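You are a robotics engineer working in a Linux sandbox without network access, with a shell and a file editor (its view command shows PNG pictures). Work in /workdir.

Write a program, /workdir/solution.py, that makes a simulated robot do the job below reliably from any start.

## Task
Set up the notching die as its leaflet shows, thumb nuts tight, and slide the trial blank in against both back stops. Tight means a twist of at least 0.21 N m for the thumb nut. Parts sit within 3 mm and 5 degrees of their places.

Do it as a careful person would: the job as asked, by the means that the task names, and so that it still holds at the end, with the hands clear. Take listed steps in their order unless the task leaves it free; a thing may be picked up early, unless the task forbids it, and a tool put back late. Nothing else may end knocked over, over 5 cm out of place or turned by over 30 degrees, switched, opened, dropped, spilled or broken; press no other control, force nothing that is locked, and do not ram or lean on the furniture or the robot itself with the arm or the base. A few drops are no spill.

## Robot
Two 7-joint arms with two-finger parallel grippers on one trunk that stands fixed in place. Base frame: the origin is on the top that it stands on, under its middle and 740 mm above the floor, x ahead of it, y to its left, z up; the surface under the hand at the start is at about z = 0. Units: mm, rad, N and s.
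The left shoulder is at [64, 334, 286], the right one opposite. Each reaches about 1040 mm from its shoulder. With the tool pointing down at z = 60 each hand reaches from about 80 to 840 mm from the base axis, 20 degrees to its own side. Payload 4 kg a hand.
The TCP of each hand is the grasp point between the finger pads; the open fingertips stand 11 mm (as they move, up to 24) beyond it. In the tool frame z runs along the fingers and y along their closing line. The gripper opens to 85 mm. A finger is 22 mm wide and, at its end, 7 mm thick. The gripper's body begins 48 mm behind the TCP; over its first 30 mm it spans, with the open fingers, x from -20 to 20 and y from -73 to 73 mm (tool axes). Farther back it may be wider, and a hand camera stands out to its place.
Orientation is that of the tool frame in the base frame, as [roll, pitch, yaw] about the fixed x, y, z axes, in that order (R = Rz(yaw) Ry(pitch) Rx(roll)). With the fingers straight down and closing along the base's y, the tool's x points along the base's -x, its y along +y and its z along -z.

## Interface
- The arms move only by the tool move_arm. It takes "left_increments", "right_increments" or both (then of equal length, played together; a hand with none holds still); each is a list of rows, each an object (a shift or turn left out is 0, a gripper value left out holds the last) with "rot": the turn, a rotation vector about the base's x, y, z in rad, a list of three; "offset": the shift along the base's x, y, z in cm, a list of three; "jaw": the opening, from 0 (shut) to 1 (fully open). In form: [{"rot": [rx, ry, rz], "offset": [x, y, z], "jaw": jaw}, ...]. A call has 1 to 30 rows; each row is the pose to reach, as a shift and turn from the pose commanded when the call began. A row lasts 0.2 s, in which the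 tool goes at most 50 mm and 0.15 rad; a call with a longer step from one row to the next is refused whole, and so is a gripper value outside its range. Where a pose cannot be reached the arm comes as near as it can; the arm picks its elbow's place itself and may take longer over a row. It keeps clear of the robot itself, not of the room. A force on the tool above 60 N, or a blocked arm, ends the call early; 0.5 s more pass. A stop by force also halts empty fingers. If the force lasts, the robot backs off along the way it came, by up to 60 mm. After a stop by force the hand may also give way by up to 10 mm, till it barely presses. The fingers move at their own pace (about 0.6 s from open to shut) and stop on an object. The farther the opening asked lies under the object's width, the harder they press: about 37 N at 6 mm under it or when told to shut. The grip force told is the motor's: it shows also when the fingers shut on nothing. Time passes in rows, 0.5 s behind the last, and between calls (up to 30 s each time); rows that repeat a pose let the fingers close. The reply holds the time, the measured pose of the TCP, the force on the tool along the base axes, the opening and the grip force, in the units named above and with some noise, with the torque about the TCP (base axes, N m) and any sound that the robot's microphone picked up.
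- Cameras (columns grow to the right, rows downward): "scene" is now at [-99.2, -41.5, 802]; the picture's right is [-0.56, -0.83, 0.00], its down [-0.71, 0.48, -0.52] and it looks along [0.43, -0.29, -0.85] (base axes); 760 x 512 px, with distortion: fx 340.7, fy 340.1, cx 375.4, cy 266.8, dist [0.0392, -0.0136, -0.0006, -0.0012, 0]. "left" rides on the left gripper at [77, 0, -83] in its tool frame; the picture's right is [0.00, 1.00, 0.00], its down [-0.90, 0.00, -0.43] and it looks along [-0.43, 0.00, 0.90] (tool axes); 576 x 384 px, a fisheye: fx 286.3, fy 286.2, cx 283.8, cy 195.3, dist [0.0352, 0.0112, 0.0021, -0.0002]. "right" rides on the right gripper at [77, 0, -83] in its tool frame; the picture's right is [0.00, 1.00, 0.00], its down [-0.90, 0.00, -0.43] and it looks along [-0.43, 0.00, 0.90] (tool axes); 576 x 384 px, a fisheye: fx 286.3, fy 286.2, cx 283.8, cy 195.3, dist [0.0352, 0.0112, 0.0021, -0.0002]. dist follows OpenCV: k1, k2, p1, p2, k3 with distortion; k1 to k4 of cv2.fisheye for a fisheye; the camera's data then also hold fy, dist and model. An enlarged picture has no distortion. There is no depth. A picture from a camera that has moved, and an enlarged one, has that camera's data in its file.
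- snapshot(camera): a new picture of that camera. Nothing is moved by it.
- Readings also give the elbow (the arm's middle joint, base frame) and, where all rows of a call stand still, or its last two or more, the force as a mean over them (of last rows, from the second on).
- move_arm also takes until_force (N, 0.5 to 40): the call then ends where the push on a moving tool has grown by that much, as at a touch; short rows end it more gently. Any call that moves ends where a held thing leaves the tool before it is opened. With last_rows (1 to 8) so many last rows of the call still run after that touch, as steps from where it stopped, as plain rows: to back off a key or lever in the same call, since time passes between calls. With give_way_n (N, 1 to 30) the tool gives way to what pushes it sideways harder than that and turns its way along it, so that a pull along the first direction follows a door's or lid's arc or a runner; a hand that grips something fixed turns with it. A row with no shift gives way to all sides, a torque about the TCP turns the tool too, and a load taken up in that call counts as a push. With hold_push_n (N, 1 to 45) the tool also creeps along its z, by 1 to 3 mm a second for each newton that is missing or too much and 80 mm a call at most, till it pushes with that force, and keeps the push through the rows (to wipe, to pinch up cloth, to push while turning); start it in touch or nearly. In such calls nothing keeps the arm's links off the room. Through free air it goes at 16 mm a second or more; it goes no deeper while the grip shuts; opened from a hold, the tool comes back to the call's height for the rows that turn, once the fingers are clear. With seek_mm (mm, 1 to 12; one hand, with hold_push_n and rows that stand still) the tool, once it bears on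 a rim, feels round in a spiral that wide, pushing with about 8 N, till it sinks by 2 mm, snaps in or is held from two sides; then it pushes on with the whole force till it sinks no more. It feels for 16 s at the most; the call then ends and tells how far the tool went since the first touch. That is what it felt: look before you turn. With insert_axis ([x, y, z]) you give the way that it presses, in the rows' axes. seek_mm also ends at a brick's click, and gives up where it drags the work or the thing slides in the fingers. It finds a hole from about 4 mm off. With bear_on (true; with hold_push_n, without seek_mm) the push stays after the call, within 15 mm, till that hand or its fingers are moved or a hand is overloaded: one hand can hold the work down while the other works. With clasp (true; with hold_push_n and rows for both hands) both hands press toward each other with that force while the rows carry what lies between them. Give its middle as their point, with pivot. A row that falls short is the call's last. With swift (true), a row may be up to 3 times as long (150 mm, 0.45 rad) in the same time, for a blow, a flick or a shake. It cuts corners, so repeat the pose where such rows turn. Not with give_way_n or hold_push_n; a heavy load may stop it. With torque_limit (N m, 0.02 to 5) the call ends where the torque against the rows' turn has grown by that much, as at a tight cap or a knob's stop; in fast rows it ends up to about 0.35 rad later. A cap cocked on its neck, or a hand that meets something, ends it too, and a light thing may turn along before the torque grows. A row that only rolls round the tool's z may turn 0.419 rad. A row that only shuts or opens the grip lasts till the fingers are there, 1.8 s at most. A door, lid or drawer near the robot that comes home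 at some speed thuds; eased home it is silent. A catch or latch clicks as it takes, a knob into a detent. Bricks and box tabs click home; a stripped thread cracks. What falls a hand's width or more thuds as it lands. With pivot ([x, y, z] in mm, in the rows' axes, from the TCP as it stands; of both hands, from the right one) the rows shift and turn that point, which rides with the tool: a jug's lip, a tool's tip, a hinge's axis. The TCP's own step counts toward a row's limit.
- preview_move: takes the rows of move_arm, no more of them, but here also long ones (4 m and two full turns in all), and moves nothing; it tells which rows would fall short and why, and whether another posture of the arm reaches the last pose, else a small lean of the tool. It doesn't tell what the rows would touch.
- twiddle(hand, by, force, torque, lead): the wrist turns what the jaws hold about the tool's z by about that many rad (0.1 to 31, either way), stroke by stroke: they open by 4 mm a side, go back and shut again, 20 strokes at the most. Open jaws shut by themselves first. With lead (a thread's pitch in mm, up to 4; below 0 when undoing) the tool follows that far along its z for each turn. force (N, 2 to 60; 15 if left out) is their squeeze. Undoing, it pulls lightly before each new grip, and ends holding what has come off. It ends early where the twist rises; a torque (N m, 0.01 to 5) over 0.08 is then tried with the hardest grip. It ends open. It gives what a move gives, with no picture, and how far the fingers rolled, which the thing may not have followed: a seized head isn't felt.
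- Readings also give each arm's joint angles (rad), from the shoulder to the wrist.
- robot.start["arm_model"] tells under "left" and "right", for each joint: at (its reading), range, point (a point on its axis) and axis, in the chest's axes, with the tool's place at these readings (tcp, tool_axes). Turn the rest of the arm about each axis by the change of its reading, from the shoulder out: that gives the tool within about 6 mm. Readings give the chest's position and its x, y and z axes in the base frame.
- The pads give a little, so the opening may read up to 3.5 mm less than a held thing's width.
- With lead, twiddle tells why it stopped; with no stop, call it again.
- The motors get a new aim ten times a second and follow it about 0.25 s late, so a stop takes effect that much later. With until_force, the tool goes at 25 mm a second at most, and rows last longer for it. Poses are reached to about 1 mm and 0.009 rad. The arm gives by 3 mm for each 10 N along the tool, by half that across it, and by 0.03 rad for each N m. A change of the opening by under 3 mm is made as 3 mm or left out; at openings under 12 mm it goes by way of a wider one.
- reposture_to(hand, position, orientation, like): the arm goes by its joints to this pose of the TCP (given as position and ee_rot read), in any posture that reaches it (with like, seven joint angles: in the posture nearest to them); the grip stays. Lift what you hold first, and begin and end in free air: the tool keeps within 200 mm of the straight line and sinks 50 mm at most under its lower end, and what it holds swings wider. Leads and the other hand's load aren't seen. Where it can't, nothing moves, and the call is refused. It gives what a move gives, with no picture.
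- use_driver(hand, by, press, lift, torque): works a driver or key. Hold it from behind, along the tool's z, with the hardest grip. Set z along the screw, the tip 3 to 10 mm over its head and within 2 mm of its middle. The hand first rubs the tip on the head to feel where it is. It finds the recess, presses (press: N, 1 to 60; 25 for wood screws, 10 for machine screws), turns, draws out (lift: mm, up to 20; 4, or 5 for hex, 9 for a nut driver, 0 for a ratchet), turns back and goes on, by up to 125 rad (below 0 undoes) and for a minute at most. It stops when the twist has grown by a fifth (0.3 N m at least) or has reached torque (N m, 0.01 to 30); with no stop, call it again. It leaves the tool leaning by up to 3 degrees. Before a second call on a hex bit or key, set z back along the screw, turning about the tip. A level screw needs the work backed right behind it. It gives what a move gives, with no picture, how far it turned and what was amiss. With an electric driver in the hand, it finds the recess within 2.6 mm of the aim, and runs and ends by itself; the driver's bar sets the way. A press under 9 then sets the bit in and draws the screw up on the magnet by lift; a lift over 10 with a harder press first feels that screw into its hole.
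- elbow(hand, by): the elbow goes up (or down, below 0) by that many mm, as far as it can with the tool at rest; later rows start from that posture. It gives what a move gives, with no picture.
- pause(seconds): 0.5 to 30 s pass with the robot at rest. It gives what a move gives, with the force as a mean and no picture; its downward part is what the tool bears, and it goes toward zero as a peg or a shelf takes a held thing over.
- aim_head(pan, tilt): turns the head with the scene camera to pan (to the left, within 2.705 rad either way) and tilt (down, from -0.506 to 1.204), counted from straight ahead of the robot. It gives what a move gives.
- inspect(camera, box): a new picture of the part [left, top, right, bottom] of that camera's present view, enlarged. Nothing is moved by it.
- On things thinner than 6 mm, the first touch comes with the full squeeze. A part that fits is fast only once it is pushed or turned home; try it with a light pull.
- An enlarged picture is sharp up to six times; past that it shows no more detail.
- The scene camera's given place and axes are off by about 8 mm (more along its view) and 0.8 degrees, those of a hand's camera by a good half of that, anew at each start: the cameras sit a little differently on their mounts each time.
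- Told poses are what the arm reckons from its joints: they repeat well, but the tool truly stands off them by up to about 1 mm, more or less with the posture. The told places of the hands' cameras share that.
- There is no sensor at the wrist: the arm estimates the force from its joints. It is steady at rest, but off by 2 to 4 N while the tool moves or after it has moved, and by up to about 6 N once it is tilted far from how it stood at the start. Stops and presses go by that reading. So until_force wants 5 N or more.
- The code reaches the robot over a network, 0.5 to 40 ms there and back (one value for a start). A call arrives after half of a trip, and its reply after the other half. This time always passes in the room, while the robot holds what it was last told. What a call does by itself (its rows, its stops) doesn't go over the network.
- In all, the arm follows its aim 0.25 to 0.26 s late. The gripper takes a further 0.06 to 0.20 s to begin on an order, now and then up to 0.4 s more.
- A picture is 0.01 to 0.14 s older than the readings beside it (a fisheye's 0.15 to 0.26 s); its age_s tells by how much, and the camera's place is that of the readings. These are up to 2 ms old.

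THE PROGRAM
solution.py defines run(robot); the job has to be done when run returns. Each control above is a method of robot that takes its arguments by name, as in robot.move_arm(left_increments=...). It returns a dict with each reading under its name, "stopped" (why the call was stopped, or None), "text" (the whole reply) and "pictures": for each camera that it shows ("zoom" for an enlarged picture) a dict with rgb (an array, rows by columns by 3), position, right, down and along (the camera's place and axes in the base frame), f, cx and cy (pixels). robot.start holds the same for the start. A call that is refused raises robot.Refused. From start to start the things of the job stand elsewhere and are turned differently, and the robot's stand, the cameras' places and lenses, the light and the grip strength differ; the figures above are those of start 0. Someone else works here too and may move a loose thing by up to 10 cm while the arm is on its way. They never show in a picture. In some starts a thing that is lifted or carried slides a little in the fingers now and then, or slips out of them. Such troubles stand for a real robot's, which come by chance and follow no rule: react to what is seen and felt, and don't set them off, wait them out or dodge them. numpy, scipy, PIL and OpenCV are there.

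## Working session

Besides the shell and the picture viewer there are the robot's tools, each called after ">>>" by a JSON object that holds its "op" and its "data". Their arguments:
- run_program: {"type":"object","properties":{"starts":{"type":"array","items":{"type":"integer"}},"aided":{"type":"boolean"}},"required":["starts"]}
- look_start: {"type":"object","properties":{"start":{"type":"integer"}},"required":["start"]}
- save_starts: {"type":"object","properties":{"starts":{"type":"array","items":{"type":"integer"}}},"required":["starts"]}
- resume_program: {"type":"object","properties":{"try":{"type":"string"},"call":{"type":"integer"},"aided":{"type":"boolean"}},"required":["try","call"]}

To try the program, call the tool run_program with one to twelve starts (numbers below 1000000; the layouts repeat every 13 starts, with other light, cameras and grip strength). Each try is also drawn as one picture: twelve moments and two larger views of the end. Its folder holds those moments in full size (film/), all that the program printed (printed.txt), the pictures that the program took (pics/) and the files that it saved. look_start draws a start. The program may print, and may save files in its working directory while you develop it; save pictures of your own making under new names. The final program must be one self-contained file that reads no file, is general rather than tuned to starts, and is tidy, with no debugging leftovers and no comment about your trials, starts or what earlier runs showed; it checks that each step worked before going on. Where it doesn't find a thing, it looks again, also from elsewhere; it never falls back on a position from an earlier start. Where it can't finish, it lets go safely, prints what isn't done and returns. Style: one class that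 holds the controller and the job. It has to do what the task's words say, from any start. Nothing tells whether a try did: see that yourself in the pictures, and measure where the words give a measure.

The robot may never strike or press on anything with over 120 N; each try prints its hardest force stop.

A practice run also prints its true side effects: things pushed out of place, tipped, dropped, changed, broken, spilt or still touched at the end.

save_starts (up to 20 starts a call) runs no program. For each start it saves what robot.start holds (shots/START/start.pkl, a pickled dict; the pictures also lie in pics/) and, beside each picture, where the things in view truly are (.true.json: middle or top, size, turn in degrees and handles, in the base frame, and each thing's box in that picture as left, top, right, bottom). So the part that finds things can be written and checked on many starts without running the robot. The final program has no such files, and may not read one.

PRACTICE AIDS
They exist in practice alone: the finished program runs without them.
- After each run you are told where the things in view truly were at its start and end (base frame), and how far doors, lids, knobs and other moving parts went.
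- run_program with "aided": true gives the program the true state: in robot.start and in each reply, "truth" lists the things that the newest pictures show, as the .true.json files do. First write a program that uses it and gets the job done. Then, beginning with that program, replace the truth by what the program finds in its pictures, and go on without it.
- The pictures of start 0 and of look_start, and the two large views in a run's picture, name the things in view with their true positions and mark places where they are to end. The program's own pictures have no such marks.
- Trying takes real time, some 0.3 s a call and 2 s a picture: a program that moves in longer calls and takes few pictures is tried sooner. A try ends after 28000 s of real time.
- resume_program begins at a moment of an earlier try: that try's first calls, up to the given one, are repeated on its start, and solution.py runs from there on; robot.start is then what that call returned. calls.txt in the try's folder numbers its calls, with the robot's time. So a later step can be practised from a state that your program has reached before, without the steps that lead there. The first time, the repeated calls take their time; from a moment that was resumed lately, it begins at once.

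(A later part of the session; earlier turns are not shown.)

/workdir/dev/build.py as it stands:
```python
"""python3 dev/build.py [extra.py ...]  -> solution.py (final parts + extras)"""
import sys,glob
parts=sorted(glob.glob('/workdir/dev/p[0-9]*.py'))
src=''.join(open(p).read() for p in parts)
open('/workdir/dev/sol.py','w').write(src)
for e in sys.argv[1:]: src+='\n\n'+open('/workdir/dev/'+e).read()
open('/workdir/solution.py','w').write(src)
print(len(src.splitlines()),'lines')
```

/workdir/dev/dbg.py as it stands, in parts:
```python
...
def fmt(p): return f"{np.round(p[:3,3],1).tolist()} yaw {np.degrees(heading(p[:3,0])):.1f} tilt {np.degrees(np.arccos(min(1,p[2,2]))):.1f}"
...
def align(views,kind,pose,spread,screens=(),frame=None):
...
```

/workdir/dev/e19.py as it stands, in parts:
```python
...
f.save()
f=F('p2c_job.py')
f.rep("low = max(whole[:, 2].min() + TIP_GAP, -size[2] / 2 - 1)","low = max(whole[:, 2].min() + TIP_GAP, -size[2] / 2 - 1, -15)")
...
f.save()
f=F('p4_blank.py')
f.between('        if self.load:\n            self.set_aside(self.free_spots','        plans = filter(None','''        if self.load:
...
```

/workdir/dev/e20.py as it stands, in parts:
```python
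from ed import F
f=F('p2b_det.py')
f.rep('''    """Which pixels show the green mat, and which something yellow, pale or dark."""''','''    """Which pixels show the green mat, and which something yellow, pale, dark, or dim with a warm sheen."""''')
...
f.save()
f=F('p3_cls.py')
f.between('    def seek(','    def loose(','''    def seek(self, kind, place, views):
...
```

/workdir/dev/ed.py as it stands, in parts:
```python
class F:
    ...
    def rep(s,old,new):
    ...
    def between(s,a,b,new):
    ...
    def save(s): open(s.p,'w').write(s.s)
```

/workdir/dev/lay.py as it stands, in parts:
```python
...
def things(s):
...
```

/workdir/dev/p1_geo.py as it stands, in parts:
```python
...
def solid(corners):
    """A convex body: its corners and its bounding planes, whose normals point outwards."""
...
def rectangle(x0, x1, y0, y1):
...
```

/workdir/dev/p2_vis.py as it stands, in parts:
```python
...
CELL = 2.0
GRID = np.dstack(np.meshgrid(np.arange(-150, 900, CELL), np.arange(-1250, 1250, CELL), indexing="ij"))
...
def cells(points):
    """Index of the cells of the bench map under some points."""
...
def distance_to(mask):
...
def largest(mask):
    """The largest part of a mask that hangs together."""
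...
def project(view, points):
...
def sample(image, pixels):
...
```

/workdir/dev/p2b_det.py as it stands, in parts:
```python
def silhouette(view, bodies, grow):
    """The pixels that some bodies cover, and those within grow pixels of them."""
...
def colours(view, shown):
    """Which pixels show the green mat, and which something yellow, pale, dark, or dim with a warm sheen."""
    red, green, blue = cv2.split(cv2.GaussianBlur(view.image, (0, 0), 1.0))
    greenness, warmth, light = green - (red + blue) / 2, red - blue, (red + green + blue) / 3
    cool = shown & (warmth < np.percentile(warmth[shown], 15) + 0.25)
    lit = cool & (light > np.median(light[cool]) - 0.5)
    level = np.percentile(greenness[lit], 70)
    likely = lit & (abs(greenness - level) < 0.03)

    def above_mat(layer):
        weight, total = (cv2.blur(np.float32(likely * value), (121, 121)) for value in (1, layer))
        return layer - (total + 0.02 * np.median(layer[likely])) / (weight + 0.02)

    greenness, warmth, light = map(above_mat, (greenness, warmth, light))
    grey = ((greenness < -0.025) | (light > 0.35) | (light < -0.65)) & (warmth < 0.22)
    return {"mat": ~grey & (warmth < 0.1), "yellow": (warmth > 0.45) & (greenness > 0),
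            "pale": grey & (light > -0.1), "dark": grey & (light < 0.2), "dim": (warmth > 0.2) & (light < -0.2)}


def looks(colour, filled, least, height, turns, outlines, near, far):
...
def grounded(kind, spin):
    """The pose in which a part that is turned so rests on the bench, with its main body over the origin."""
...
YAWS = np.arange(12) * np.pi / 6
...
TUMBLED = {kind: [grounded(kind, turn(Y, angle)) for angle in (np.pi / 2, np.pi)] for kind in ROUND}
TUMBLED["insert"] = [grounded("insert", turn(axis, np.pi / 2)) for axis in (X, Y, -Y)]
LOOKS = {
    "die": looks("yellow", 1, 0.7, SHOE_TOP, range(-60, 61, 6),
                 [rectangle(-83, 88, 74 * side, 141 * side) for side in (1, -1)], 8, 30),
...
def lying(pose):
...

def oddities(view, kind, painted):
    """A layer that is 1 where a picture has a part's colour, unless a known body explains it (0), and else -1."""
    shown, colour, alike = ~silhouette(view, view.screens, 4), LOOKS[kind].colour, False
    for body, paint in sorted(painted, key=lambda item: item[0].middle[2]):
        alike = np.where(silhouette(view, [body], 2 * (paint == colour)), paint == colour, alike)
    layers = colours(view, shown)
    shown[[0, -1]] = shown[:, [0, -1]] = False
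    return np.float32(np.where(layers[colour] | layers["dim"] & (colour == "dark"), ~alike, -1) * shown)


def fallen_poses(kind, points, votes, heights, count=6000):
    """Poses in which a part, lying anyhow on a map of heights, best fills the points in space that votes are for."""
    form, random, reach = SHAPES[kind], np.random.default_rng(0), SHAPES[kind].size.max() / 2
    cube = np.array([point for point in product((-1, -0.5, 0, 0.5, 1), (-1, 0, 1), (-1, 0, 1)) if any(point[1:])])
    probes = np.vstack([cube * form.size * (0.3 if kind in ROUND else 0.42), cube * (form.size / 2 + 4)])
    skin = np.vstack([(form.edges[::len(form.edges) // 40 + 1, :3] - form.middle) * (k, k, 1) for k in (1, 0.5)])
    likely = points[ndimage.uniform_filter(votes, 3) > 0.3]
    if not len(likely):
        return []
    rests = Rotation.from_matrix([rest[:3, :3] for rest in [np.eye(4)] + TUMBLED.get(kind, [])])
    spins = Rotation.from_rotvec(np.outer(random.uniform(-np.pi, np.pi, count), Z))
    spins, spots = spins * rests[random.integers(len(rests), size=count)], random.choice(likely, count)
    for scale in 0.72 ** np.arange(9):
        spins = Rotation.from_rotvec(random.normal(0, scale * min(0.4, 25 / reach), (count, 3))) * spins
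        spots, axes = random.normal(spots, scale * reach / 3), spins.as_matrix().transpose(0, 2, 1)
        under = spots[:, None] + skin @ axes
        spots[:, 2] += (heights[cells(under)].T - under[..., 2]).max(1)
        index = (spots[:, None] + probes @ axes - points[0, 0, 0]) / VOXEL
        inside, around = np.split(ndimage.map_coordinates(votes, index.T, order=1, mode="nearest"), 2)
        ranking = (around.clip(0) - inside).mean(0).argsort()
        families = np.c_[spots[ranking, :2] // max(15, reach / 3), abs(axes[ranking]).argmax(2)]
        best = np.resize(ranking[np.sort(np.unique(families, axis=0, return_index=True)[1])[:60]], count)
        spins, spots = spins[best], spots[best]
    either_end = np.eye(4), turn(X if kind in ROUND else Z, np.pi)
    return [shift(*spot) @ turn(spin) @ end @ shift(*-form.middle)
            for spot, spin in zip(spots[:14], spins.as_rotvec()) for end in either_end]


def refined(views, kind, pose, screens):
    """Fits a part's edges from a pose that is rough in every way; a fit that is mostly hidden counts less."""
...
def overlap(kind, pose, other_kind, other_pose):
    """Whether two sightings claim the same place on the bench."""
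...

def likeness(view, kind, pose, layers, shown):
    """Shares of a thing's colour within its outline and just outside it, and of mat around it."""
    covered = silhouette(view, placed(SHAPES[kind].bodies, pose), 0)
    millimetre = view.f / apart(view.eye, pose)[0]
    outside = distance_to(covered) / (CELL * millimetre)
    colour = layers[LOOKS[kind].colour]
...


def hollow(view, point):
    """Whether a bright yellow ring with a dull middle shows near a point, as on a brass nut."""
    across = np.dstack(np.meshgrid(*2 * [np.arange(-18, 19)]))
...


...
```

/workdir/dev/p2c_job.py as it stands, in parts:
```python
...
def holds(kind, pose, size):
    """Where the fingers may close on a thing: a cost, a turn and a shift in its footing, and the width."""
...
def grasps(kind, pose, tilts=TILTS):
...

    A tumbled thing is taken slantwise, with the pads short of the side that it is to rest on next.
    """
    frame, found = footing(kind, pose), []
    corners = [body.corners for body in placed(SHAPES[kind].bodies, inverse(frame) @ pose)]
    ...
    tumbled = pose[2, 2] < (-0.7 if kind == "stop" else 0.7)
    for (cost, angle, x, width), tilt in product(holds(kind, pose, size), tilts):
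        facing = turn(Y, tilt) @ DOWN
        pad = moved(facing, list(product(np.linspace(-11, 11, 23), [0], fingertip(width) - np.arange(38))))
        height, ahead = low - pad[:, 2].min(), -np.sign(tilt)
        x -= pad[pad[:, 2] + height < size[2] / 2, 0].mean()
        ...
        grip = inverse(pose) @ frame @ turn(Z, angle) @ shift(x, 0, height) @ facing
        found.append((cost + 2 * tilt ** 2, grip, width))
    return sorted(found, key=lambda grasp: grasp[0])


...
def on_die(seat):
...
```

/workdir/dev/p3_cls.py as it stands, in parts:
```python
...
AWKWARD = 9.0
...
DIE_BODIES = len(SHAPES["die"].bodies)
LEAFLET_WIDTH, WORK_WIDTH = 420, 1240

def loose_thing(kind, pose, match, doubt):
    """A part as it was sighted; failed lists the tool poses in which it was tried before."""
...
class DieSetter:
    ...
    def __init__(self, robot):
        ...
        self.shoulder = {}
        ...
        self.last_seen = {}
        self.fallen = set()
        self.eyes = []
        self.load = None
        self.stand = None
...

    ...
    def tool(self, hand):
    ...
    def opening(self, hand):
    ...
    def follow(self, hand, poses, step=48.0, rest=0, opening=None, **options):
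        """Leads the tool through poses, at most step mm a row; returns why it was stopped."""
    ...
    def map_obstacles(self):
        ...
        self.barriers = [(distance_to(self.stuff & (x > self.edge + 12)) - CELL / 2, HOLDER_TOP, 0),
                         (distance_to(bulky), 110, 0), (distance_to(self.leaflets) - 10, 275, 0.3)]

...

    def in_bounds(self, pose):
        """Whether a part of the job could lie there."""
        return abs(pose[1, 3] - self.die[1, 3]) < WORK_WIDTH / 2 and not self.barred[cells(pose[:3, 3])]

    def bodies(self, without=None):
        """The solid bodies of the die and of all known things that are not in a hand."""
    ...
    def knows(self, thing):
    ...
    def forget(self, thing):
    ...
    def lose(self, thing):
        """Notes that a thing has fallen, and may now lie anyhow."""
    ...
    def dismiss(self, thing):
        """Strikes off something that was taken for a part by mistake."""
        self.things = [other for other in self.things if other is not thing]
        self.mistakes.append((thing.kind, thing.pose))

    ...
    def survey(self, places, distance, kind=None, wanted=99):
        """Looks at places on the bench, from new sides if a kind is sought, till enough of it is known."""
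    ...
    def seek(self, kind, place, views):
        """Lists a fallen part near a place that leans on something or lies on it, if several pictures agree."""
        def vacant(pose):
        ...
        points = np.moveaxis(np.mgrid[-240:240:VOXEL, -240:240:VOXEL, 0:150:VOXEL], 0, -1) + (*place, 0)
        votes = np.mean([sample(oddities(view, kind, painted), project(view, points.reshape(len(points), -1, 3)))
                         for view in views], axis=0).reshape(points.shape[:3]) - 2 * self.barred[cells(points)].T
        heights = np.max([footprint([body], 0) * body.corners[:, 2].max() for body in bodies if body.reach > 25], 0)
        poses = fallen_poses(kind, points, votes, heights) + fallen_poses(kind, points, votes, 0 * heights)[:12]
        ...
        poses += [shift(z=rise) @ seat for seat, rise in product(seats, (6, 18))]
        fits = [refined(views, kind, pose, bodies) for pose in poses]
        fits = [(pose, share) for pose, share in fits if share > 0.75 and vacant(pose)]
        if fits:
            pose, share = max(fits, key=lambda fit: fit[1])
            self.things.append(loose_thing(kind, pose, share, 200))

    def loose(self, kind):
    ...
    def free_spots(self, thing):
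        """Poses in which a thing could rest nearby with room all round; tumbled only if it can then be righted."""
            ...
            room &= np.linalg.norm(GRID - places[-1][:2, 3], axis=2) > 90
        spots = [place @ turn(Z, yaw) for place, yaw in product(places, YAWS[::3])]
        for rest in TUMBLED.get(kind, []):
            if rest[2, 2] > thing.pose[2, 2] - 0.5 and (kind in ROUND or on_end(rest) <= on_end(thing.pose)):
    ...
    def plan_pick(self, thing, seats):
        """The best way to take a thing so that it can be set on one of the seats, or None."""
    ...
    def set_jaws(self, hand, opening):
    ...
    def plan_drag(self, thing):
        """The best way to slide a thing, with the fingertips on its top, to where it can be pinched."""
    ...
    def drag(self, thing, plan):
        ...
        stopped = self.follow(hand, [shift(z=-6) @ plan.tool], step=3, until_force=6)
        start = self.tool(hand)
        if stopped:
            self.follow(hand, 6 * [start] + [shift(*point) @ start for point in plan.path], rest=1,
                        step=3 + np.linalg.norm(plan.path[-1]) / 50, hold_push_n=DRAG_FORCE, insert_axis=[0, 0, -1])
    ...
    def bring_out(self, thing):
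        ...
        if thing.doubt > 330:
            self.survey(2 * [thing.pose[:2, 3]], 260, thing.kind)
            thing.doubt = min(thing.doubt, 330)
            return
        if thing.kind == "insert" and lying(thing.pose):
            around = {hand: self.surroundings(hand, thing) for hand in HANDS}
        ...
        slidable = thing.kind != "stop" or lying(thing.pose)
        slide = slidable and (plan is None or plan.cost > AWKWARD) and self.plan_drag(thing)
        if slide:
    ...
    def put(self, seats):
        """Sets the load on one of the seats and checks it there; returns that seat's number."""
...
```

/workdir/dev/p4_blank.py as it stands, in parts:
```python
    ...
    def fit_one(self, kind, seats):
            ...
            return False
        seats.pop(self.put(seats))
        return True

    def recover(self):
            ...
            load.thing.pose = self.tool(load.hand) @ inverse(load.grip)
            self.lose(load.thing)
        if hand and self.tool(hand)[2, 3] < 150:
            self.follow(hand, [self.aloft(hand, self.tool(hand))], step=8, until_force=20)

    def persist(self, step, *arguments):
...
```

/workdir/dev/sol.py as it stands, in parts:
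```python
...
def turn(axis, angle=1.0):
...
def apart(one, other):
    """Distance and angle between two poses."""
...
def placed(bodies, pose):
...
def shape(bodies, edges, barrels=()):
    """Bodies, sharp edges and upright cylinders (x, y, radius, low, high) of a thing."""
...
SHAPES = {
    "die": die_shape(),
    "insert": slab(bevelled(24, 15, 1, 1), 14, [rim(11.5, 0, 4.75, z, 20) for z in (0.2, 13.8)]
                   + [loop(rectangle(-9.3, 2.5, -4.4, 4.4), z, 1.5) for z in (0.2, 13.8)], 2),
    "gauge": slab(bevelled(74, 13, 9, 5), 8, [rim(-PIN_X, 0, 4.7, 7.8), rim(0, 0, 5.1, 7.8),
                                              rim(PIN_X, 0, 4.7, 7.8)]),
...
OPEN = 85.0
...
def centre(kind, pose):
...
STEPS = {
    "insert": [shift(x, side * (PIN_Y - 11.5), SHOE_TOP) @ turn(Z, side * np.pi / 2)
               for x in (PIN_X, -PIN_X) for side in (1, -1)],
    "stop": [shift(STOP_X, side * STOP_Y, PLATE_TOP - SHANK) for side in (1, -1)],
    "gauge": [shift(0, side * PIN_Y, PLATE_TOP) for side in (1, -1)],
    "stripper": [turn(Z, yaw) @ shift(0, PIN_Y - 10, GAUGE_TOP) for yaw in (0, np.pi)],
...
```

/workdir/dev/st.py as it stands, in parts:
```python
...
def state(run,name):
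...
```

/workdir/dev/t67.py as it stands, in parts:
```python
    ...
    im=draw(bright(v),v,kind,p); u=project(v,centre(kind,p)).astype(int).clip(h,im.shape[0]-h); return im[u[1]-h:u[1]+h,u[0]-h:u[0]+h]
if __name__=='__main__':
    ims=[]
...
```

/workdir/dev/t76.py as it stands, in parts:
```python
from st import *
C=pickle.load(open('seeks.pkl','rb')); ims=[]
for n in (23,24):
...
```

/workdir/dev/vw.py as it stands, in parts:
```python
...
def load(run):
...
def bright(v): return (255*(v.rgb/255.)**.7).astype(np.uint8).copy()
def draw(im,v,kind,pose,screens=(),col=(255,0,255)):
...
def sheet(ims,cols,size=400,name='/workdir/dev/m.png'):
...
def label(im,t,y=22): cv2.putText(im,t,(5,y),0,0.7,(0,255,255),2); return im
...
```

```bash
cd /workdir/dev; mkdir -p bak27; cp p[0-9]*.py bak27/; cat ed.py; cat > e21.py <<'E'
from ed import *
f=F('p2b_det.py')
f.rep('''    """Which pixels show the green mat, and which something yellow, pale, dark, or dim with a warm sheen."""''',
'''    """Which pixels show the green mat, which something yellow, pale or dark, and which mirror the yellow shoe."""''')
f.rep('''    return {"mat": ~grey & (warmth < 0.1), "yellow": (warmth > 0.45) & (greenness > 0),
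            "pale": grey & (light > -0.1), "dark": grey & (light < 0.2), "dim": (warmth > 0.2) & (light < -0.2)}
''','''    return {"mat": ~grey & (warmth < 0.1), "yellow": (warmth > 0.45) & (greenness > 0),
            "pale": grey & (light > -0.1), "dark": grey & (light < 0.2),
            "pale sheen": (abs(warmth - 0.45) < 0.25) & (light > -0.3), "dark sheen": (warmth > 0.2) & (light < -0.2)}
''')
f.rep('''np.where(layers[colour] | layers["dim"] & (colour == "dark"), ~alike, -1) * shown)''','''np.where(layers[colour] | layers.get(f"{colour} sheen", False), ~alike, -1) * shown)''')
f.rep('''LOOKS = {
''','''TOPPLING = {kind: [grounded(kind, turn(X, angle)) for angle in (1.05, -1.05)] for kind in ("gauge", "stripper")}
LOOKS = {
''')
f.rep('''[np.eye(4)] + TUMBLED.get(kind, [])])''','''[np.eye(4)] + {**TUMBLED, **TOPPLING}.get(kind, [])])''')
f.between('def likeness(','def hollow(','''def zones(view, kind, pose):
    """The pixels that a thing covers, those just outside it, and those a little farther off."""
    covered = silhouette(view, placed(SHAPES[kind].bodies, pose), 0)
    outside = distance_to(covered) * apart(view.eye, pose)[0] / (CELL * view.f)
    return covered, (outside > 2.5) & (outside < 6), abs(outside - 14) < 4


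def likeness(view, kind, pose, layers, shown):
    """Shares of a thing's colour within its outline and just outside it, and of mat around it."""
    colour = layers[LOOKS[kind].colour]
    return [(layer & zone & shown).sum() / max((zone & shown).sum(), 0.4 * zone.sum(), 1)
            for layer, zone in zip((colour, colour, layers["mat"]), zones(view, kind, pose))]


def contrast(view, layer, kind, pose):
    """By how much a layer within a thing's outline outweighs what spills over it, as a shadow would."""
    covered, beside, _ = zones(view, kind, pose)
    return np.r_[0, layer[covered]].mean() - 2 * np.r_[0, layer[beside]].clip(0).mean()


''')
f.save()
f=F('p2c_job.py')
f.rep('''    A tumbled thing is taken slantwise, with the pads short of the side that it is to rest on next.
''','''    A tumbled thing is taken slantwise, with the pads short of the side that it is to rest on next.
    One that lies on the die or leans may be taken higher up.
''')
f.rep('''    for (cost, angle, x, width), tilt in product(holds(kind, pose, size), tilts):
''','''    cramped = on_die(pose) or frame[2, 2] < 0.995 or lying(pose) and kind in TOPPLING
    lifts = [0, *np.arange(3, size[2] / 2 - low - 3 if cramped else 0, max(3, size[2] / 5))]
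    for (cost, angle, x, width), tilt, lift in product(holds(kind, pose, size), tilts, lifts):
''')
f.rep('''height, ahead = low - pad[:, 2].min()''','''height, ahead = low + lift - pad[:, 2].min()''')
f.rep('''found.append((cost + 2 * tilt ** 2, grip, width))''','''found.append((cost + 2 * tilt ** 2 + 3 * lift / size[2], grip, width))''')
f.save()
f=F('p3_cls.py')
f.rep('''        self.fallen = set()
''','''        self.fallen = set()
        self.drags = 0
''')
f.rep('''        return abs(pose[1, 3] - self.die[1, 3]) < WORK_WIDTH / 2 and not self.barred[cells(pose[:3, 3])]
''','''        x, y = place = pose[:2, 3]
        return x > self.edge + 25 and abs(y - self.die[1, 3]) < WORK_WIDTH / 2 and not self.barred[cells(place)]
''')
f.rep('''        """Strikes off something that was taken for a part by mistake."""
''','''        """Strikes off something that was taken for a part by mistake. A fallen part gets a second look there."""
        if thing.kind in self.fallen and not any(overlap(*other, thing.kind, thing.pose) for other in self.mistakes):
            self.forget(thing)
''')
f.rep('''        votes = np.mean([sample(oddities(view, kind, painted), project(view, points.reshape(len(points), -1, 3)))
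                         for view in views], axis=0).reshape(points.shape[:3]) - 2 * self.barred[cells(points)].T
''','''        layers = [(view, oddities(view, kind, painted)) for view in views]
        votes = np.mean([sample(layer, project(view, points.reshape(len(points), -1, 3))) for view, layer in layers], 0)
        votes = votes.reshape(points.shape[:3]) - 2 * self.barred[cells(points)].T
''')
f.rep('''        fits = [refined(views, kind, pose, bodies) for pose in poses]
        fits = [(pose, share) for pose, share in fits if share > 0.75 and vacant(pose)]
        if fits:
            pose, share = max(fits, key=lambda fit: fit[1])
            self.things.append(loose_thing(kind, pose, share, 200))
''','''        for pose, share in sorted((refined(views, kind, pose, bodies) for pose in poses), key=lambda fit: -fit[1]):
            if (share > 0.75 and vacant(pose) and self.in_bounds(pose)
                    and np.mean([contrast(*layer, kind, pose) for layer in layers]) > 0.1):
                return self.things.append(loose_thing(kind, pose, share, 200))
''')
f.rep('''        spots = [place @ turn(Z, yaw) for place, yaw in product(places, YAWS[::3])]
''','''        rests = TOPPLING[kind] if kind in TOPPLING and lying(thing.pose) else [np.eye(4)]
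        spots = [place @ turn(Z, yaw) @ rest for place, yaw, rest in product(places, YAWS[::3], rests)]
''')
f.rep('''        start = self.tool(hand)
        if stopped:
            self.follow(hand, 6''','''        start, self.drags = self.tool(hand), self.drags + 1
        if stopped:
            self.follow(hand, 6''')
f.rep('''            self.survey(2 * [thing.pose[:2, 3]], 260, thing.kind)
            thing.doubt = min(thing.doubt, 330)
            return
''','''            views = self.survey(2 * [thing.pose[:2, 3]], 260, thing.kind)
            thing.doubt = min(thing.doubt, 330)
            if self.knows(thing) and refined(views, thing.kind, thing.pose, self.bodies(thing), 0.2)[1] < 0.72:
                self.dismiss(thing)
            return
''')
f.rep('''(plan is None or plan.cost > AWKWARD) and self.plan_drag(thing)''','''(plan is None or plan.cost > AWKWARD + 3 * self.drags) and self.plan_drag(thing)''')
f.save()
f=F('p4_blank.py')
f.rep('''        seats.pop(self.put(seats))
''','''        seats.pop(self.put(seats))
        self.drags = 0
''')
f.rep('''            self.lose(load.thing)
        if hand and''','''            self.lose(load.thing)
            if self.opening(load.hand) > 2:
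                self.set_jaws(load.hand, min(max(load.width, self.opening(load.hand)) + 9, OPEN))
        if hand and''')
f.save()
E
python3 e21.py; grep -n "def cells" -A6 p2_vis.py
```

```text
class F:
    def __init__(s,p): s.p='/workdir/dev/'+p; s.s=open(s.p).read()
    def rep(s,old,new):
        assert s.s.count(old)==1,(s.s.count(old),old)
        s.s=s.s.replace(old,new); return s
    def between(s,a,b,new):
        i=s.s.index(a); j=s.s.index(b,i) if b else len(s.s)
        s.s=s.s[:i]+new+s.s[j:]; return s
    def save(s): open(s.p,'w').write(s.s)
10:def cells(points):
11-    """Index of the cells of the bench map under some points."""
12-    index = np.rint((np.asarray(points)[..., :2] - GRID[0, 0]) / CELL).astype(int)
13-    return tuple(np.clip(index, 0, np.array(GRID.shape[:2]) - 1).T)
14-
15-
16-def distance_to(mask):
```

```bash
cd /workdir/dev; cat > e22.py <<'E'
from ed import *
f=F('p3_cls.py')
f.rep('''            thing.doubt = min(thing.doubt, 330)
            if self.knows(thing) and refined(views, thing.kind, thing.pose, self.bodies(thing), 0.2)[1] < 0.72:
                self.dismiss(thing)
''','''            thing.doubt, spread = min(thing.doubt, 330), (3, 3, 1, 0.02, 0.02, 0.08)
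            if self.knows(thing) and align(views, thing.kind, thing.pose, spread, self.bodies(thing))[1] < 0.72:
                self.dismiss(thing)
''')
f.save()
E
python3 e22.py; python3 build.py dbg.py x9.py; nproc; cat > t77.py <<'E'
from st import *
from multiprocessing import Pool
C=pickle.load(open('seeks.pkl','rb'))
def one(n):
    c=C[n]; kind=c['kind']
    for v in c['views']: v.image=np.log(cv2.GaussianBlur(v.rgb.astype(np.float32),(0,0),0.8)+8)
    d=state(c['run'],'insert'); d.drags=0; d.die=c['die']; d.things=[loose_thing(k,p,1,100) for k,p in c['things']]
    v=c['views'][0]; eye=v.eye@turn(X,0); 
    ps=[w.eye[:3,3]-w.eye[:3,2]*w.eye[2,3]/w.eye[2,2] for w in c['views']]; place=np.mean(ps,0)[:2]
    k=len(d.things); t0=time.time(); d.seek(kind,place,c['views']); t=d.things[k:]
    old=None if c['pose'] is None else round(min([np.linalg.norm(np.subtract(x['centre'],centre(kind,c['pose']))) for x in c['truth']]+[999]))
    return n,c['run'][-4:],kind,'old',old,'new',t and (round(min([np.linalg.norm(np.subtract(x['centre'],centre(kind,t[0].pose))) for x in c['truth']]+[999])),round(float(t[0].match),2),fmt(t[0].pose)),round(time.time()-t0)
if __name__=='__main__':
    ids=list(map(int,sys.argv[1:])) or range(len(C))
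    with Pool(4) as p:
        for r in p.imap(one,ids): print(*r,flush=True)
E
OMP_NUM_THREADS=1 timeout 570 python3 t77.py
```

```text
2524 lines
2
0 1001 stop old 1 new (1, 0.96, '[373.3, -579.7, 70.7] yaw 95.5 tilt 90.1') 24
1 1001 gauge old 1 new (1, 0.99, '[300.5, -449.4, 65.0] yaw 2.1 tilt 1.4') 40
2 1001 nut old None new [] 27
3 1001 nut old None new [] 31
4 1001 nut old 345 new (343, 0.78, '[386.2, -303.9, 45.7] yaw 89.5 tilt 58.2') 33
5 1001 nut old 267 new [] 35
6 1001 nut old 69 new [] 33
7 1001 nut old None new [] 30
8 1001 nut old None new [] 34
9 1001 nut old 175 new [] 34
10 1002 stripper old 1 new (1, 0.99, '[356.1, 189.0, 74.3] yaw -143.0 tilt 9.1') 46
11 1002 nut old 177 new (2, 0.84, '[108.8, 109.0, 5.5] yaw 66.8 tilt 67.7') 39
12 1004 stop old 448 new (448, 0.81, '[192.7, -125.7, -2.4] yaw 43.1 tilt 13.3') 27
13 1004 stop old 2 new (2, 0.89, '[318.0, -605.0, 72.6] yaw -126.2 tilt 91.7') 22
14 1005 insert old 1 new (1, 0.98, '[273.6, 219.5, 50.1] yaw 86.4 tilt 3.8') 35
15 1005 stop old 2 new (2, 0.95, '[406.8, 128.6, 65.6] yaw 76.7 tilt 1.3') 23
16 1005 gauge old 2 new [] 33
17 1005 stripper old 1 new (1, 0.98, '[338.6, 124.5, 67.7] yaw -28.3 tilt 5.1') 47
18 1005 nut old 2 new (2, 0.93, '[326.0, 142.3, 81.3] yaw 141.7 tilt 178.6') 34
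19 1008 insert old 1 new (1, 0.98, '[356.2, -629.6, 49.4] yaw -31.2 tilt 2.6') 33
20 1008 insert old 1 new (1, 0.99, '[356.6, -628.7, 49.4] yaw -30.9 tilt 2.3') 32
21 1008 stop old 447 new (447, 0.87, '[238.2, -70.7, 25.8] yaw 41.4 tilt 151.1') 30
22 1008 stop old 1 new (1, 0.87, '[420.1, -535.8, 73.5] yaw 5.4 tilt 94.8') 22
23 1008 gauge old None new (1, 0.98, '[297.7, -613.3, 74.8] yaw 169.3 tilt 88.5') 35
24 1008 gauge old None new (2, 0.97, '[295.7, -611.4, 75.0] yaw -7.7 tilt 87.0') 39
25 1008 gauge old 433 new [] 33
26 1008 gauge old None new [] 31
27 1008 gauge old None new [] 31
28 1008 gauge old None new [] 34
29 1008 gauge old None new [] 31
30 1009 insert old 2 new (2, 0.98, '[357.6, 76.2, 56.7] yaw -30.6 tilt 30.3') 27
31 1009 insert old 1 new (1, 0.98, '[358.0, 76.6, 57.1] yaw -30.7 tilt 30.1') 29
32 1009 insert old 2 new (2, 0.94, '[357.8, 76.3, 56.5] yaw -31.0 tilt 29.5') 29
33 1009 insert old 1 new (1, 0.98, '[357.8, 76.6, 56.9] yaw -31.0 tilt 30.0') 26
34 1009 insert old 2 new (2, 0.98, '[357.6, 76.2, 56.5] yaw -30.8 tilt 29.4') 26
35 1010 insert old 2 new (2, 0.96, '[376.1, 276.0, 64.1] yaw -95.0 tilt 93.5') 30
36 1010 insert old 3 new (3, 0.94, '[360.4, 276.7, 61.9] yaw -94.8 tilt 90.5') 28
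37 1010 insert old 1 new (1, 0.95, '[374.1, 275.9, 64.4] yaw -94.9 tilt 91.0') 31
38 1010 insert old 2 new (2, 0.97, '[359.4, 276.8, 64.3] yaw -94.2 tilt 91.1') 31
39 1010 insert old 1 new (2, 0.9, '[373.5, 275.8, 64.2] yaw -94.8 tilt 89.6') 31
40 1010 insert old 2 new (2, 0.95, '[359.6, 276.7, 64.4] yaw -94.9 tilt 90.4') 31
41 1010 insert old 12 new [] 29
42 1010 stop old 2 new (2, 0.94, '[411.1, 133.4, 65.0] yaw 137.1 tilt 1.1') 29
43 1010 stripper old 1 new (1, 1.0, '[338.8, 218.5, 71.1] yaw 9.0 tilt 9.4') 38
44 1012 insert old 3 new (3, 0.97, '[405.1, -351.2, 57.9] yaw 143.4 tilt 22.7') 28
45 1012 stop old 1 new (1, 0.93, '[362.6, -399.9, 94.0] yaw 131.8 tilt 179.3') 20
46 1012 gauge old 200 new [] 34
47 1012 gauge old 2 new (2, 0.84, '[293.3, -490.7, 70.2] yaw -23.5 tilt 18.7') 34
48 1012 stripper old 2 new (2, 0.99, '[392.8, -616.9, 28.9] yaw -93.5 tilt 24.6') 41
49 1012 nut old 4 new (2, 0.78, '[303.9, -444.1, 68.5] yaw 179.1 tilt 58.4') 31
50 1012 nut old 4 new (4, 0.89, '[299.2, -447.0, 61.1] yaw -61.1 tilt 20.7') 29
51 1012 nut old 45 new [] 17
```

```bash
cd /workdir/dev; cat > t78.py <<'E'
from st import *
import sol
C=pickle.load(open('seeks.pkl','rb')); ims=[]
FITS=[]; _r=sol.refined
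def rf(*a):
    r=_r(*a); FITS.append(r); return r
sol.refined=rf
for n in (16,25,26,27):
    c=C[n]; kind=c['kind']; print(n,[(t['centre'],t['yaw'],t['tilt']) for t in c['truth']])
    for v in c['views']: v.image=np.log(cv2.GaussianBlur(v.rgb.astype(np.float32),(0,0),0.8)+8)
    d=state(c['run'],'insert'); d.drags=0; d.die=c['die']; d.things=[loose_thing(k,p,1,100) for k,p in c['things']]
    ps=[w.eye[:3,3]-w.eye[:3,2]*w.eye[2,3]/w.eye[2,2] for w in c['views']]; place=np.mean(ps,0)[:2]
    FITS.clear(); d.seek(kind,place,c['views']); F=sorted(FITS,key=lambda f:-f[1]); print(place.round(),[(round(s,2),fmt(p)) for p,s in F[:2]])
    for v in c['views']: ims.append(draw(bright(v),v,kind,F[0][0]) if F else bright(v))
sheet(ims,6,230)
E
python3 t78.py
```

```text
16 [([331.0, 63.0, 68.0], 90.0, 0), ([525.0, 512.0, 4.0], 115.0, 180)]
[391. 247.] [(np.float64(0.63), '[336.5, 271.2, 86.4] yaw 0.0 tilt 49.6'), (np.float64(0.61), '[476.2, 547.4, 1.4] yaw 85.5 tilt 84.4')]
25 [([295.0, -614.0, 76.0], -175.0, 88), ([103.0, -802.0, 4.0], 180.0, 0)]
[ 331. -509.] [(np.float64(0.69), '[561.9, -431.8, 56.3] yaw -164.6 tilt 96.7'), (np.float64(0.68), '[625.5, -429.0, 34.7] yaw 1.1 tilt 95.4')]
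26 [([292.0, -613.0, 76.0], -170.0, 86), ([331.0, -423.0, 68.0], -90.0, 0)]
[ 349. -521.] [(np.float64(0.7), '[598.1, -447.8, 44.7] yaw -1.7 tilt 90.8'), (np.float64(0.69), '[598.7, -448.0, 43.9] yaw 178.1 tilt 90.8')]
27 [([292.0, -613.0, 76.0], -170.0, 86), ([331.0, -423.0, 68.0], -90.0, 0)]
[ 344. -564.] [(np.float64(0.65), '[520.1, -531.9, 27.7] yaw -80.9 tilt 65.1'), (np.float64(0.57), '[506.3, -491.8, 47.0] yaw 63.4 tilt 66.1')]
```

View /workdir/dev/m.png

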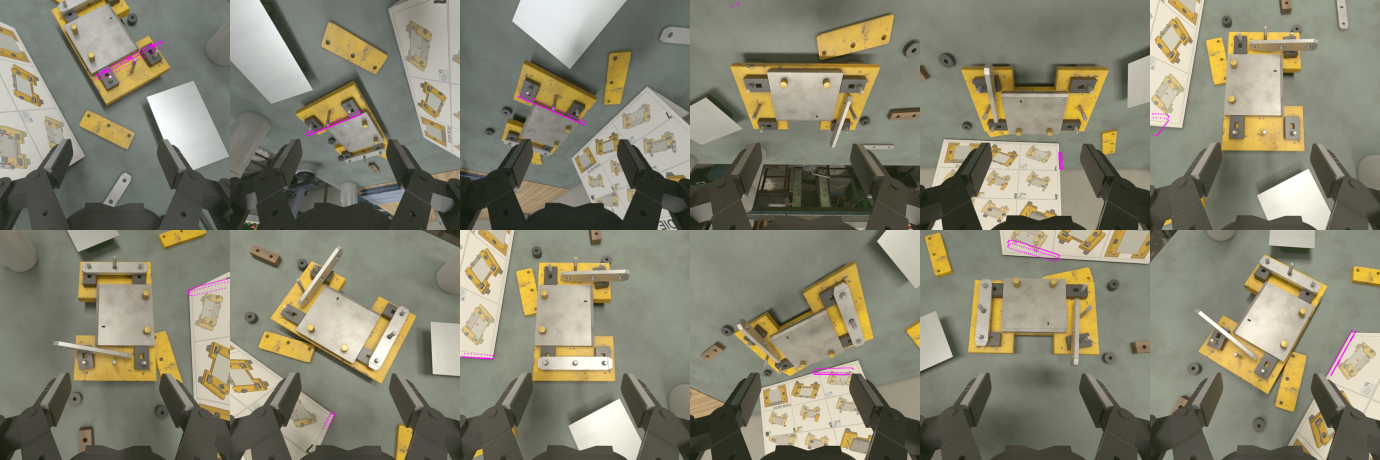

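```bash
cd /workdir/dev; sed -i 's/ranking = (around.clip(0) - inside).mean(0).argsort()/ranking = (2.5 * around.clip(0) - inside).mean(0).argsort()/' p2b_det.py; python3 build.py dbg.py x9.py; sed -i 's/Pool(4)/Pool(2)/' t77.py; OMP_NUM_THREADS=1 timeout 570 python3 t77.py | cut -c1-100
```

```text
2524 lines
0 1001 stop old 1 new (1, 0.96, '[373.3, -579.7, 70.7] yaw 95.6 tilt 90.0') 11
1 1001 gauge old 1 new [] 14
2 1001 nut old None new [] 12
3 1001 nut old None new [] 14
4 1001 nut old 345 new (342, 0.78, '[386.4, -304.5, 46.3] yaw 105.7 tilt 58.0') 15
5 1001 nut old 267 new (570, 0.78, '[237.1, -86.5, 13.5] yaw 135.4 tilt 83.1') 17
6 1001 nut old 69 new [] 15
7 1001 nut old None new [] 14
8 1001 nut old None new [] 14
9 1001 nut old 175 new [] 15
10 1002 stripper old 1 new (1, 0.99, '[356.0, 188.8, 74.1] yaw -142.8 tilt 9.4') 20
11 1002 nut old 177 new (2, 0.86, '[107.9, 110.7, 5.1] yaw -107.2 tilt 63.1') 16
12 1004 stop old 448 new (505, 0.84, '[184.8, -69.9, 29.0] yaw 52.5 tilt 160.5') 12
13 1004 stop old 2 new (2, 0.89, '[317.8, -605.0, 72.3] yaw -129.2 tilt 90.7') 10
14 1005 insert old 1 new (1, 0.98, '[273.5, 219.4, 50.1] yaw 86.5 tilt 3.8') 16
15 1005 stop old 2 new (2, 0.95, '[406.6, 128.7, 65.6] yaw -42.5 tilt 0.9') 11
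16 1005 gauge old 2 new (44, 0.77, '[512.9, 512.4, 42.4] yaw 34.8 tilt 44.1') 7
17 1005 stripper old 1 new (0, 0.98, '[338.6, 124.4, 67.8] yaw -28.3 tilt 4.8') 19
18 1005 nut old 2 new (3, 0.89, '[323.7, 140.8, 62.3] yaw -119.5 tilt 17.5') 14
19 1008 insert old 1 new (1, 0.98, '[356.2, -629.6, 49.4] yaw -31.2 tilt 2.7') 14
20 1008 insert old 1 new (1, 0.99, '[356.6, -628.7, 49.4] yaw -30.9 tilt 2.3') 14
21 1008 stop old 447 new (447, 0.85, '[240.1, -67.1, 23.3] yaw 38.9 tilt 133.4') 13
22 1008 stop old 1 new (1, 0.87, '[420.1, -535.8, 73.5] yaw 44.7 tilt 94.9') 10
23 1008 gauge old None new [] 15
24 1008 gauge old None new [] 19
25 1008 gauge old 433 new [] 20
26 1008 gauge old None new (2, 0.88, '[293.0, -607.3, 77.2] yaw -8.0 tilt 95.6') 17
27 1008 gauge old None new [] 18
28 1008 gauge old None new [] 19
29 1008 gauge old None new [] 18
30 1009 insert old 2 new [] 13
31 1009 insert old 1 new [] 15
32 1009 insert old 2 new [] 13
33 1009 insert old 1 new (6, 0.79, '[356.3, 74.1, 50.8] yaw -31.8 tilt 4.9') 13
34 1009 insert old 2 new (2, 0.99, '[357.7, 76.1, 56.3] yaw -30.5 tilt 29.3') 13
35 1010 insert old 2 new (2, 0.96, '[376.1, 276.0, 64.2] yaw -94.9 tilt 93.5') 14
36 1010 insert old 3 new (3, 0.95, '[360.3, 276.8, 61.7] yaw -94.7 tilt 90.8') 12
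37 1010 insert old 1 new (1, 0.95, '[374.1, 275.9, 64.4] yaw -94.9 tilt 90.9') 14
38 1010 insert old 2 new (2, 0.97, '[359.4, 276.7, 64.3] yaw -94.2 tilt 91.1') 13
39 1010 insert old 1 new (1, 0.9, '[373.7, 275.8, 64.4] yaw -95.1 tilt 88.9') 15
40 1010 insert old 2 new (2, 0.77, '[373.2, 277.7, 65.1] yaw 71.1 tilt 100.6') 13
41 1010 insert old 12 new [] 9
42 1010 stop old 2 new (2, 0.94, '[411.0, 133.5, 65.0] yaw 135.4 tilt 1.2') 13
43 1010 stripper old 1 new (1, 1.0, '[338.8, 218.5, 71.1] yaw 9.0 tilt 9.4') 19
44 1012 insert old 3 new (3, 0.97, '[405.0, -351.1, 57.9] yaw 143.4 tilt 22.6') 14
45 1012 stop old 1 new (1, 0.93, '[362.6, -399.8, 94.0] yaw 42.7 tilt 179.2') 10
46 1012 gauge old 200 new [] 19
47 1012 gauge old 2 new [] 16
48 1012 stripper old 2 new (2, 0.99, '[392.8, -616.9, 28.9] yaw -93.5 tilt 24.6') 15
49 1012 nut old 4 new (2, 0.77, '[303.9, -444.1, 68.4] yaw 179.1 tilt 57.9') 11
50 1012 nut old 4 new (6, 0.86, '[299.3, -452.8, 59.4] yaw -15.1 tilt 21.4') 12
51 1012 nut old 45 new [] 11
```

```bash
cd /workdir/dev; sed -i 's/ranking = (2.5 \* around.clip(0) - inside)/ranking = (around.clip(0) - inside)/' p2b_det.py; grep -n "def solid" -A9 p1_geo.py; grep -n "def prism" -A5 p1_geo.py; cat > e23.py <<'E'
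from ed import *
f=F('p3_cls.py')
f.rep('''        layers = [(view, oddities(view, kind, painted)) for view in views]
''','''        layers = [(view, oddities(view, kind, painted, self.leaflet())) for view in views]
''')
f.rep('''    def in_bounds(self, pose):''','''    def leaflet(self):
        """The leaflet that stands behind the die, as a body, if it was seen."""
        strips, _ = ndimage.label(self.barred & (abs(GRID[..., 1] - self.die[1, 3]) < LEAFLET_WIDTH))
        foot = GRID[largest(strips > 0)]
        if not len(foot):
            return []
        foot = rectangle(*np.percentile(foot, (1, 99), axis=0).T.flat)
        return [solid([(x + LEAFLET_LEAN * z, y, z) for (x, y), z in product(foot, (0, LEAFLET_TOP))])]

    def in_bounds(self, pose):''')
f.rep('''        strips, _ = ndimage.label(self.barred & (abs(GRID[..., 1] - self.die[1, 3]) < LEAFLET_WIDTH))
        foot = GRID[largest(strips > 0)]
''','''        foot = GRID[largest(self.barred & (abs(GRID[..., 1] - self.die[1, 3]) < LEAFLET_WIDTH))]
''')
f.rep('''(distance_to(self.leaflets) - 10, 275, 0.3)]''','''(distance_to(self.leaflets) - 10, LEAFLET_TOP, LEAFLET_LEAN)]''')
f.rep('''LEAFLET_WIDTH, WORK_WIDTH = 420, 1240''','''LEAFLET_WIDTH, LEAFLET_TOP, LEAFLET_LEAN = 420, 275, 0.3
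WORK_WIDTH = 1240''')
f.save()
f=F('p2b_det.py')
f.rep('def oddities(view, kind, painted):','def oddities(view, kind, painted, screens):')
f.rep('shown, colour, alike = ~silhouette(view, view.screens, 4)','shown, colour, alike = ~silhouette(view, view.screens + screens, 4)')
f.save()
E
python3 e23.py; grep -n "def largest" -A6 p2_vis.py; python3 build.py dbg.py x9.py; OMP_NUM_THREADS=1 timeout 570 python3 t77.py | cut -c1-100
```

```text
83:def solid(corners):
84-    """A convex body: its corners and its bounding planes, whose normals point outwards."""
85-    corners = np.asarray(corners, float)
86-    planes = np.unique(ConvexHull(corners).equations.round(6), axis=0)
87-    middle = corners.mean(0)
88-    return SimpleNamespace(corners=corners, planes=planes, middle=middle,
89-                           reach=np.linalg.norm(corners - middle, axis=1).max())
90-
91-
92-def placed(bodies, pose):
103:def prism(outline, low, high):
104-    return solid([(x, y, z) for x, y in outline for z in (low, high)])
105-
106-
107-def rectangle(x0, x1, y0, y1):
108-    return [(x0, y0), (x1, y0), (x1, y1), (x0, y1)]
25:def largest(mask):
26-    """The largest part of a mask that hangs together."""
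27-    labels = ndimage.label(mask)[0]
28-    return mask & (labels == np.bincount(labels[mask], minlength=1).argmax())
29-
30-
31-def footprint(bodies, grow):
2533 lines
0 1001 stop old 1 new (1, 0.95, '[373.3, -579.7, 70.7] yaw -84.5 tilt 90.0') 9
1 1001 gauge old 1 new (1, 0.99, '[300.5, -449.5, 64.8] yaw -177.9 tilt 0.6') 17
2 1001 nut old None new [] 11
3 1001 nut old None new [] 14
4 1001 nut old 345 new (351, 0.75, '[385.7, -296.4, 40.1] yaw -137.6 tilt 58.8') 16
5 1001 nut old 267 new [] 16
6 1001 nut old 69 new [] 15
7 1001 nut old None new [] 14
8 1001 nut old None new [] 14
9 1001 nut old 175 new [] 15
10 1002 stripper old 1 new (1, 0.99, '[356.4, 189.7, 75.1] yaw -142.7 tilt 9.4') 21
11 1002 nut old 177 new (2, 0.84, '[108.8, 109.0, 5.5] yaw 66.8 tilt 67.7') 18
12 1004 stop old 448 new (448, 0.81, '[192.7, -125.7, -2.4] yaw 43.1 tilt 13.3') 12
13 1004 stop old 2 new (2, 0.89, '[318.0, -604.9, 72.6] yaw -126.2 tilt 91.7') 10
14 1005 insert old 1 new (1, 0.98, '[273.6, 219.5, 50.2] yaw 86.4 tilt 3.9') 14
15 1005 stop old 2 new (2, 0.95, '[406.7, 128.9, 65.6] yaw -134.3 tilt 1.4') 10
16 1005 gauge old 2 new [] 11
17 1005 stripper old 1 new (1, 0.98, '[338.6, 124.5, 67.7] yaw -28.3 tilt 5.1') 20
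18 1005 nut old 2 new (2, 0.93, '[326.0, 142.2, 81.3] yaw 158.6 tilt 178.5') 14
19 1008 insert old 1 new (1, 0.98, '[356.2, -629.6, 49.4] yaw -31.1 tilt 2.6') 14
20 1008 insert old 1 new (1, 0.99, '[356.3, -629.1, 63.7] yaw -31.3 tilt 177.3') 14
21 1008 stop old 447 new (449, 0.8, '[250.0, -67.7, 4.8] yaw -99.5 tilt 59.7') 13
22 1008 stop old 1 new (1, 0.87, '[420.1, -535.6, 73.4] yaw 69.6 tilt 94.6') 10
23 1008 gauge old None new (1, 0.99, '[296.6, -621.3, 75.4] yaw -10.7 tilt 92.9') 15
24 1008 gauge old None new (1, 0.97, '[295.9, -611.1, 75.3] yaw -7.5 tilt 87.2') 15
25 1008 gauge old 433 new (0, 0.98, '[295.6, -609.9, 76.0] yaw -7.8 tilt 87.3') 15
26 1008 gauge old None new (0, 0.91, '[292.3, -609.2, 76.1] yaw 171.9 tilt 86.2') 15
27 1008 gauge old None new (2, 0.93, '[291.4, -616.9, 78.2] yaw 171.9 tilt 92.7') 14
28 1008 gauge old None new [] 16
29 1008 gauge old None new [] 16
30 1009 insert old 2 new (2, 0.98, '[357.6, 76.2, 56.7] yaw -30.6 tilt 30.3') 13
31 1009 insert old 1 new (1, 0.98, '[357.9, 76.7, 57.1] yaw -30.9 tilt 30.2') 14
32 1009 insert old 2 new (2, 0.93, '[357.8, 76.2, 56.6] yaw -31.0 tilt 29.5') 14
33 1009 insert old 1 new (2, 0.98, '[357.8, 76.6, 56.9] yaw -31.0 tilt 30.0') 13
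34 1009 insert old 2 new (2, 0.99, '[357.6, 76.2, 56.4] yaw -30.7 tilt 29.5') 13
35 1010 insert old 2 new (2, 0.96, '[376.1, 276.0, 64.1] yaw -95.0 tilt 93.6') 14
36 1010 insert old 3 new (3, 0.95, '[360.4, 276.7, 61.8] yaw -94.7 tilt 90.7') 13
37 1010 insert old 1 new (1, 0.96, '[360.1, 276.9, 64.3] yaw -94.7 tilt 89.9') 13
38 1010 insert old 2 new (2, 0.95, '[373.3, 275.9, 63.8] yaw -93.9 tilt 89.3') 13
39 1010 insert old 1 new (1, 0.9, '[373.7, 275.8, 64.4] yaw -95.0 tilt 89.1') 14
40 1010 insert old 2 new [] 13
41 1010 insert old 12 new [] 14
42 1010 stop old 2 new (2, 0.95, '[411.0, 133.5, 65.1] yaw 136.9 tilt 1.3') 11
43 1010 stripper old 1 new (1, 1.0, '[338.9, 218.5, 71.1] yaw 9.0 tilt 9.4') 21
44 1012 insert old 3 new (3, 0.97, '[405.0, -351.1, 57.9] yaw 143.3 tilt 22.6') 15
45 1012 stop old 1 new (1, 0.93, '[362.6, -399.9, 94.0] yaw 131.7 tilt 179.3') 10
46 1012 gauge old 200 new [] 19
47 1012 gauge old 2 new (2, 0.83, '[293.4, -490.7, 70.3] yaw -23.5 tilt 19.1') 19
48 1012 stripper old 2 new (2, 0.99, '[392.8, -616.9, 28.9] yaw -93.5 tilt 24.6') 23
49 1012 nut old 4 new (4, 0.92, '[300.9, -450.6, 82.7] yaw 102.3 tilt 175.7') 15
50 1012 nut old 4 new (4, 0.89, '[299.5, -446.9, 61.0] yaw -88.0 tilt 20.3') 12
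51 1012 nut old 45 new [] 8
```

```bash
cd /workdir/dev; sed -i 's/if thing.kind == "insert" and lying(thing.pose):/if thing.kind == "insert" and thing.pose[2, 2] < 0.7:/' p3_cls.py; python3 build.py dbg.py x9.py; cat > t79.py <<'E'
from st import *
from multiprocessing import Pool
C=pickle.load(open('seeks.pkl','rb'))
def one(n):
    c=C[n]; kind=c['kind']
    for v in c['views']: v.image=np.log(cv2.GaussianBlur(v.rgb.astype(np.float32),(0,0),0.8)+8)
    d=state(c['run'],kind); d.drags=0; d.die=c['die']; d.things=[loose_thing(k,p,1,100) for k,p in c['things']]
    ps=[w.eye[:3,3]-w.eye[:3,2]*w.eye[2,3]/w.eye[2,2] for w in c['views']]; place=np.mean(ps,0)[:2]
    k=len(d.things); d.seek(kind,place,c['views']); th=d.things[k]; t0=time.time()
    seats=[s for s in (d.die@s for s in STEPS[kind]) if all(apart(s,t.pose)[0]>8 for t in d.things[:k] if t.kind==kind)]
    sh=lambda p: p and (p.hand,round(float(p.cost),1),'gap',round(float(p.gap),1),'w',round(p.width),p.opening,'tilt',round(np.degrees(np.arccos(-p.path[0][2,2]))),p.path[0][:3,3].round().tolist())
    a=d.plan_pick(th,seats); t1=time.time(); b=d.plan_pick(th,d.free_spots(th))
    return n,kind,fmt(th.pose),'\n   seat',sh(a),round(t1-t0),'\n   aside',sh(b),round(time.time()-t1)
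if __name__=='__main__':
    with Pool(2) as p:
        for r in p.imap(one,map(int,sys.argv[1:])): print(*r,flush=True)
E
OMP_NUM_THREADS=1 timeout 570 python3 t79.py 30 37 24 26 49 50 47 44 45 18
```

```text
2533 lines
30 insert [357.6, 76.2, 56.7] yaw -30.6 tilt 30.3 
   seat ('right', 4.3, 'gap', 4.5, 'w', 30, 38, 'tilt', 33, [349.0, 60.0, 88.0]) 12 
   aside ('right', 4.3, 'gap', 4.5, 'w', 30, 38, 'tilt', 33, [349.0, 60.0, 88.0]) 13
37 insert [360.1, 276.9, 64.3] yaw -94.7 tilt 89.9 
   seat None 0 
   aside None 2
24 gauge [295.9, -611.1, 75.3] yaw -7.5 tilt 87.2 
   seat None 0 
   aside ('right', 5.3, 'gap', 10.2, 'w', 8, 26, 'tilt', 51, [251.0, -609.0, 99.0]) 37
26 gauge [292.3, -609.2, 76.1] yaw 171.9 tilt 86.2 
   seat None 0 
   aside ('right', 5.3, 'gap', 11.8, 'w', 8, 26, 'tilt', 52, [248.0, -606.0, 100.0]) 42
49 nut [300.9, -450.6, 82.7] yaw 102.3 tilt 175.7 
   seat None 0 
   aside ('right', 13.3, 'gap', 4.4, 'w', 27, 45, 'tilt', 4, [302.0, -450.0, 93.0]) 27
50 nut [299.5, -446.9, 61.0] yaw -88.0 tilt 20.3 
   seat ('right', 2.6, 'gap', 4.2, 'w', 27, 45, 'tilt', 5, [304.0, -454.0, 93.0]) 19 
   aside ('right', 2.4, 'gap', 4.2, 'w', 27, 45, 'tilt', 5, [304.0, -454.0, 93.0]) 35
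47 gauge [293.4, -490.7, 70.3] yaw -23.5 tilt 19.1 
   seat ('right', 4.1, 'gap', 5.3, 'w', 26, 44, 'tilt', 29, [271.0, -490.0, 100.0]) 5 
   aside ('right', 3.7, 'gap', 4.9, 'w', 26, 44, 'tilt', 19, [268.0, -488.0, 99.0]) 11
44 insert [405.0, -351.1, 57.9] yaw 143.3 tilt 22.6 
   seat ('left', 3.3, 'gap', 6.9, 'w', 30, 48, 'tilt', 34, [404.0, -337.0, 91.0]) 12 
   aside ('left', 2.8, 'gap', 6.2, 'w', 30, 48, 'tilt', 23, [404.0, -338.0, 90.0]) 16
45 stop [362.6, -399.9, 94.0] yaw 131.7 tilt 179.3 
   seat None 0 
   aside ('right', 13.3, 'gap', 8.8, 'w', 14, 32, 'tilt', 1, [363.0, -400.0, 97.0]) 59
18 nut [326.0, 142.2, 81.3] yaw 158.6 tilt 178.5 
   seat None 0 
   aside ('left', 10.3, 'gap', 4.0, 'w', 27, 45, 'tilt', 49, [338.0, 137.0, 92.0]) 53
```

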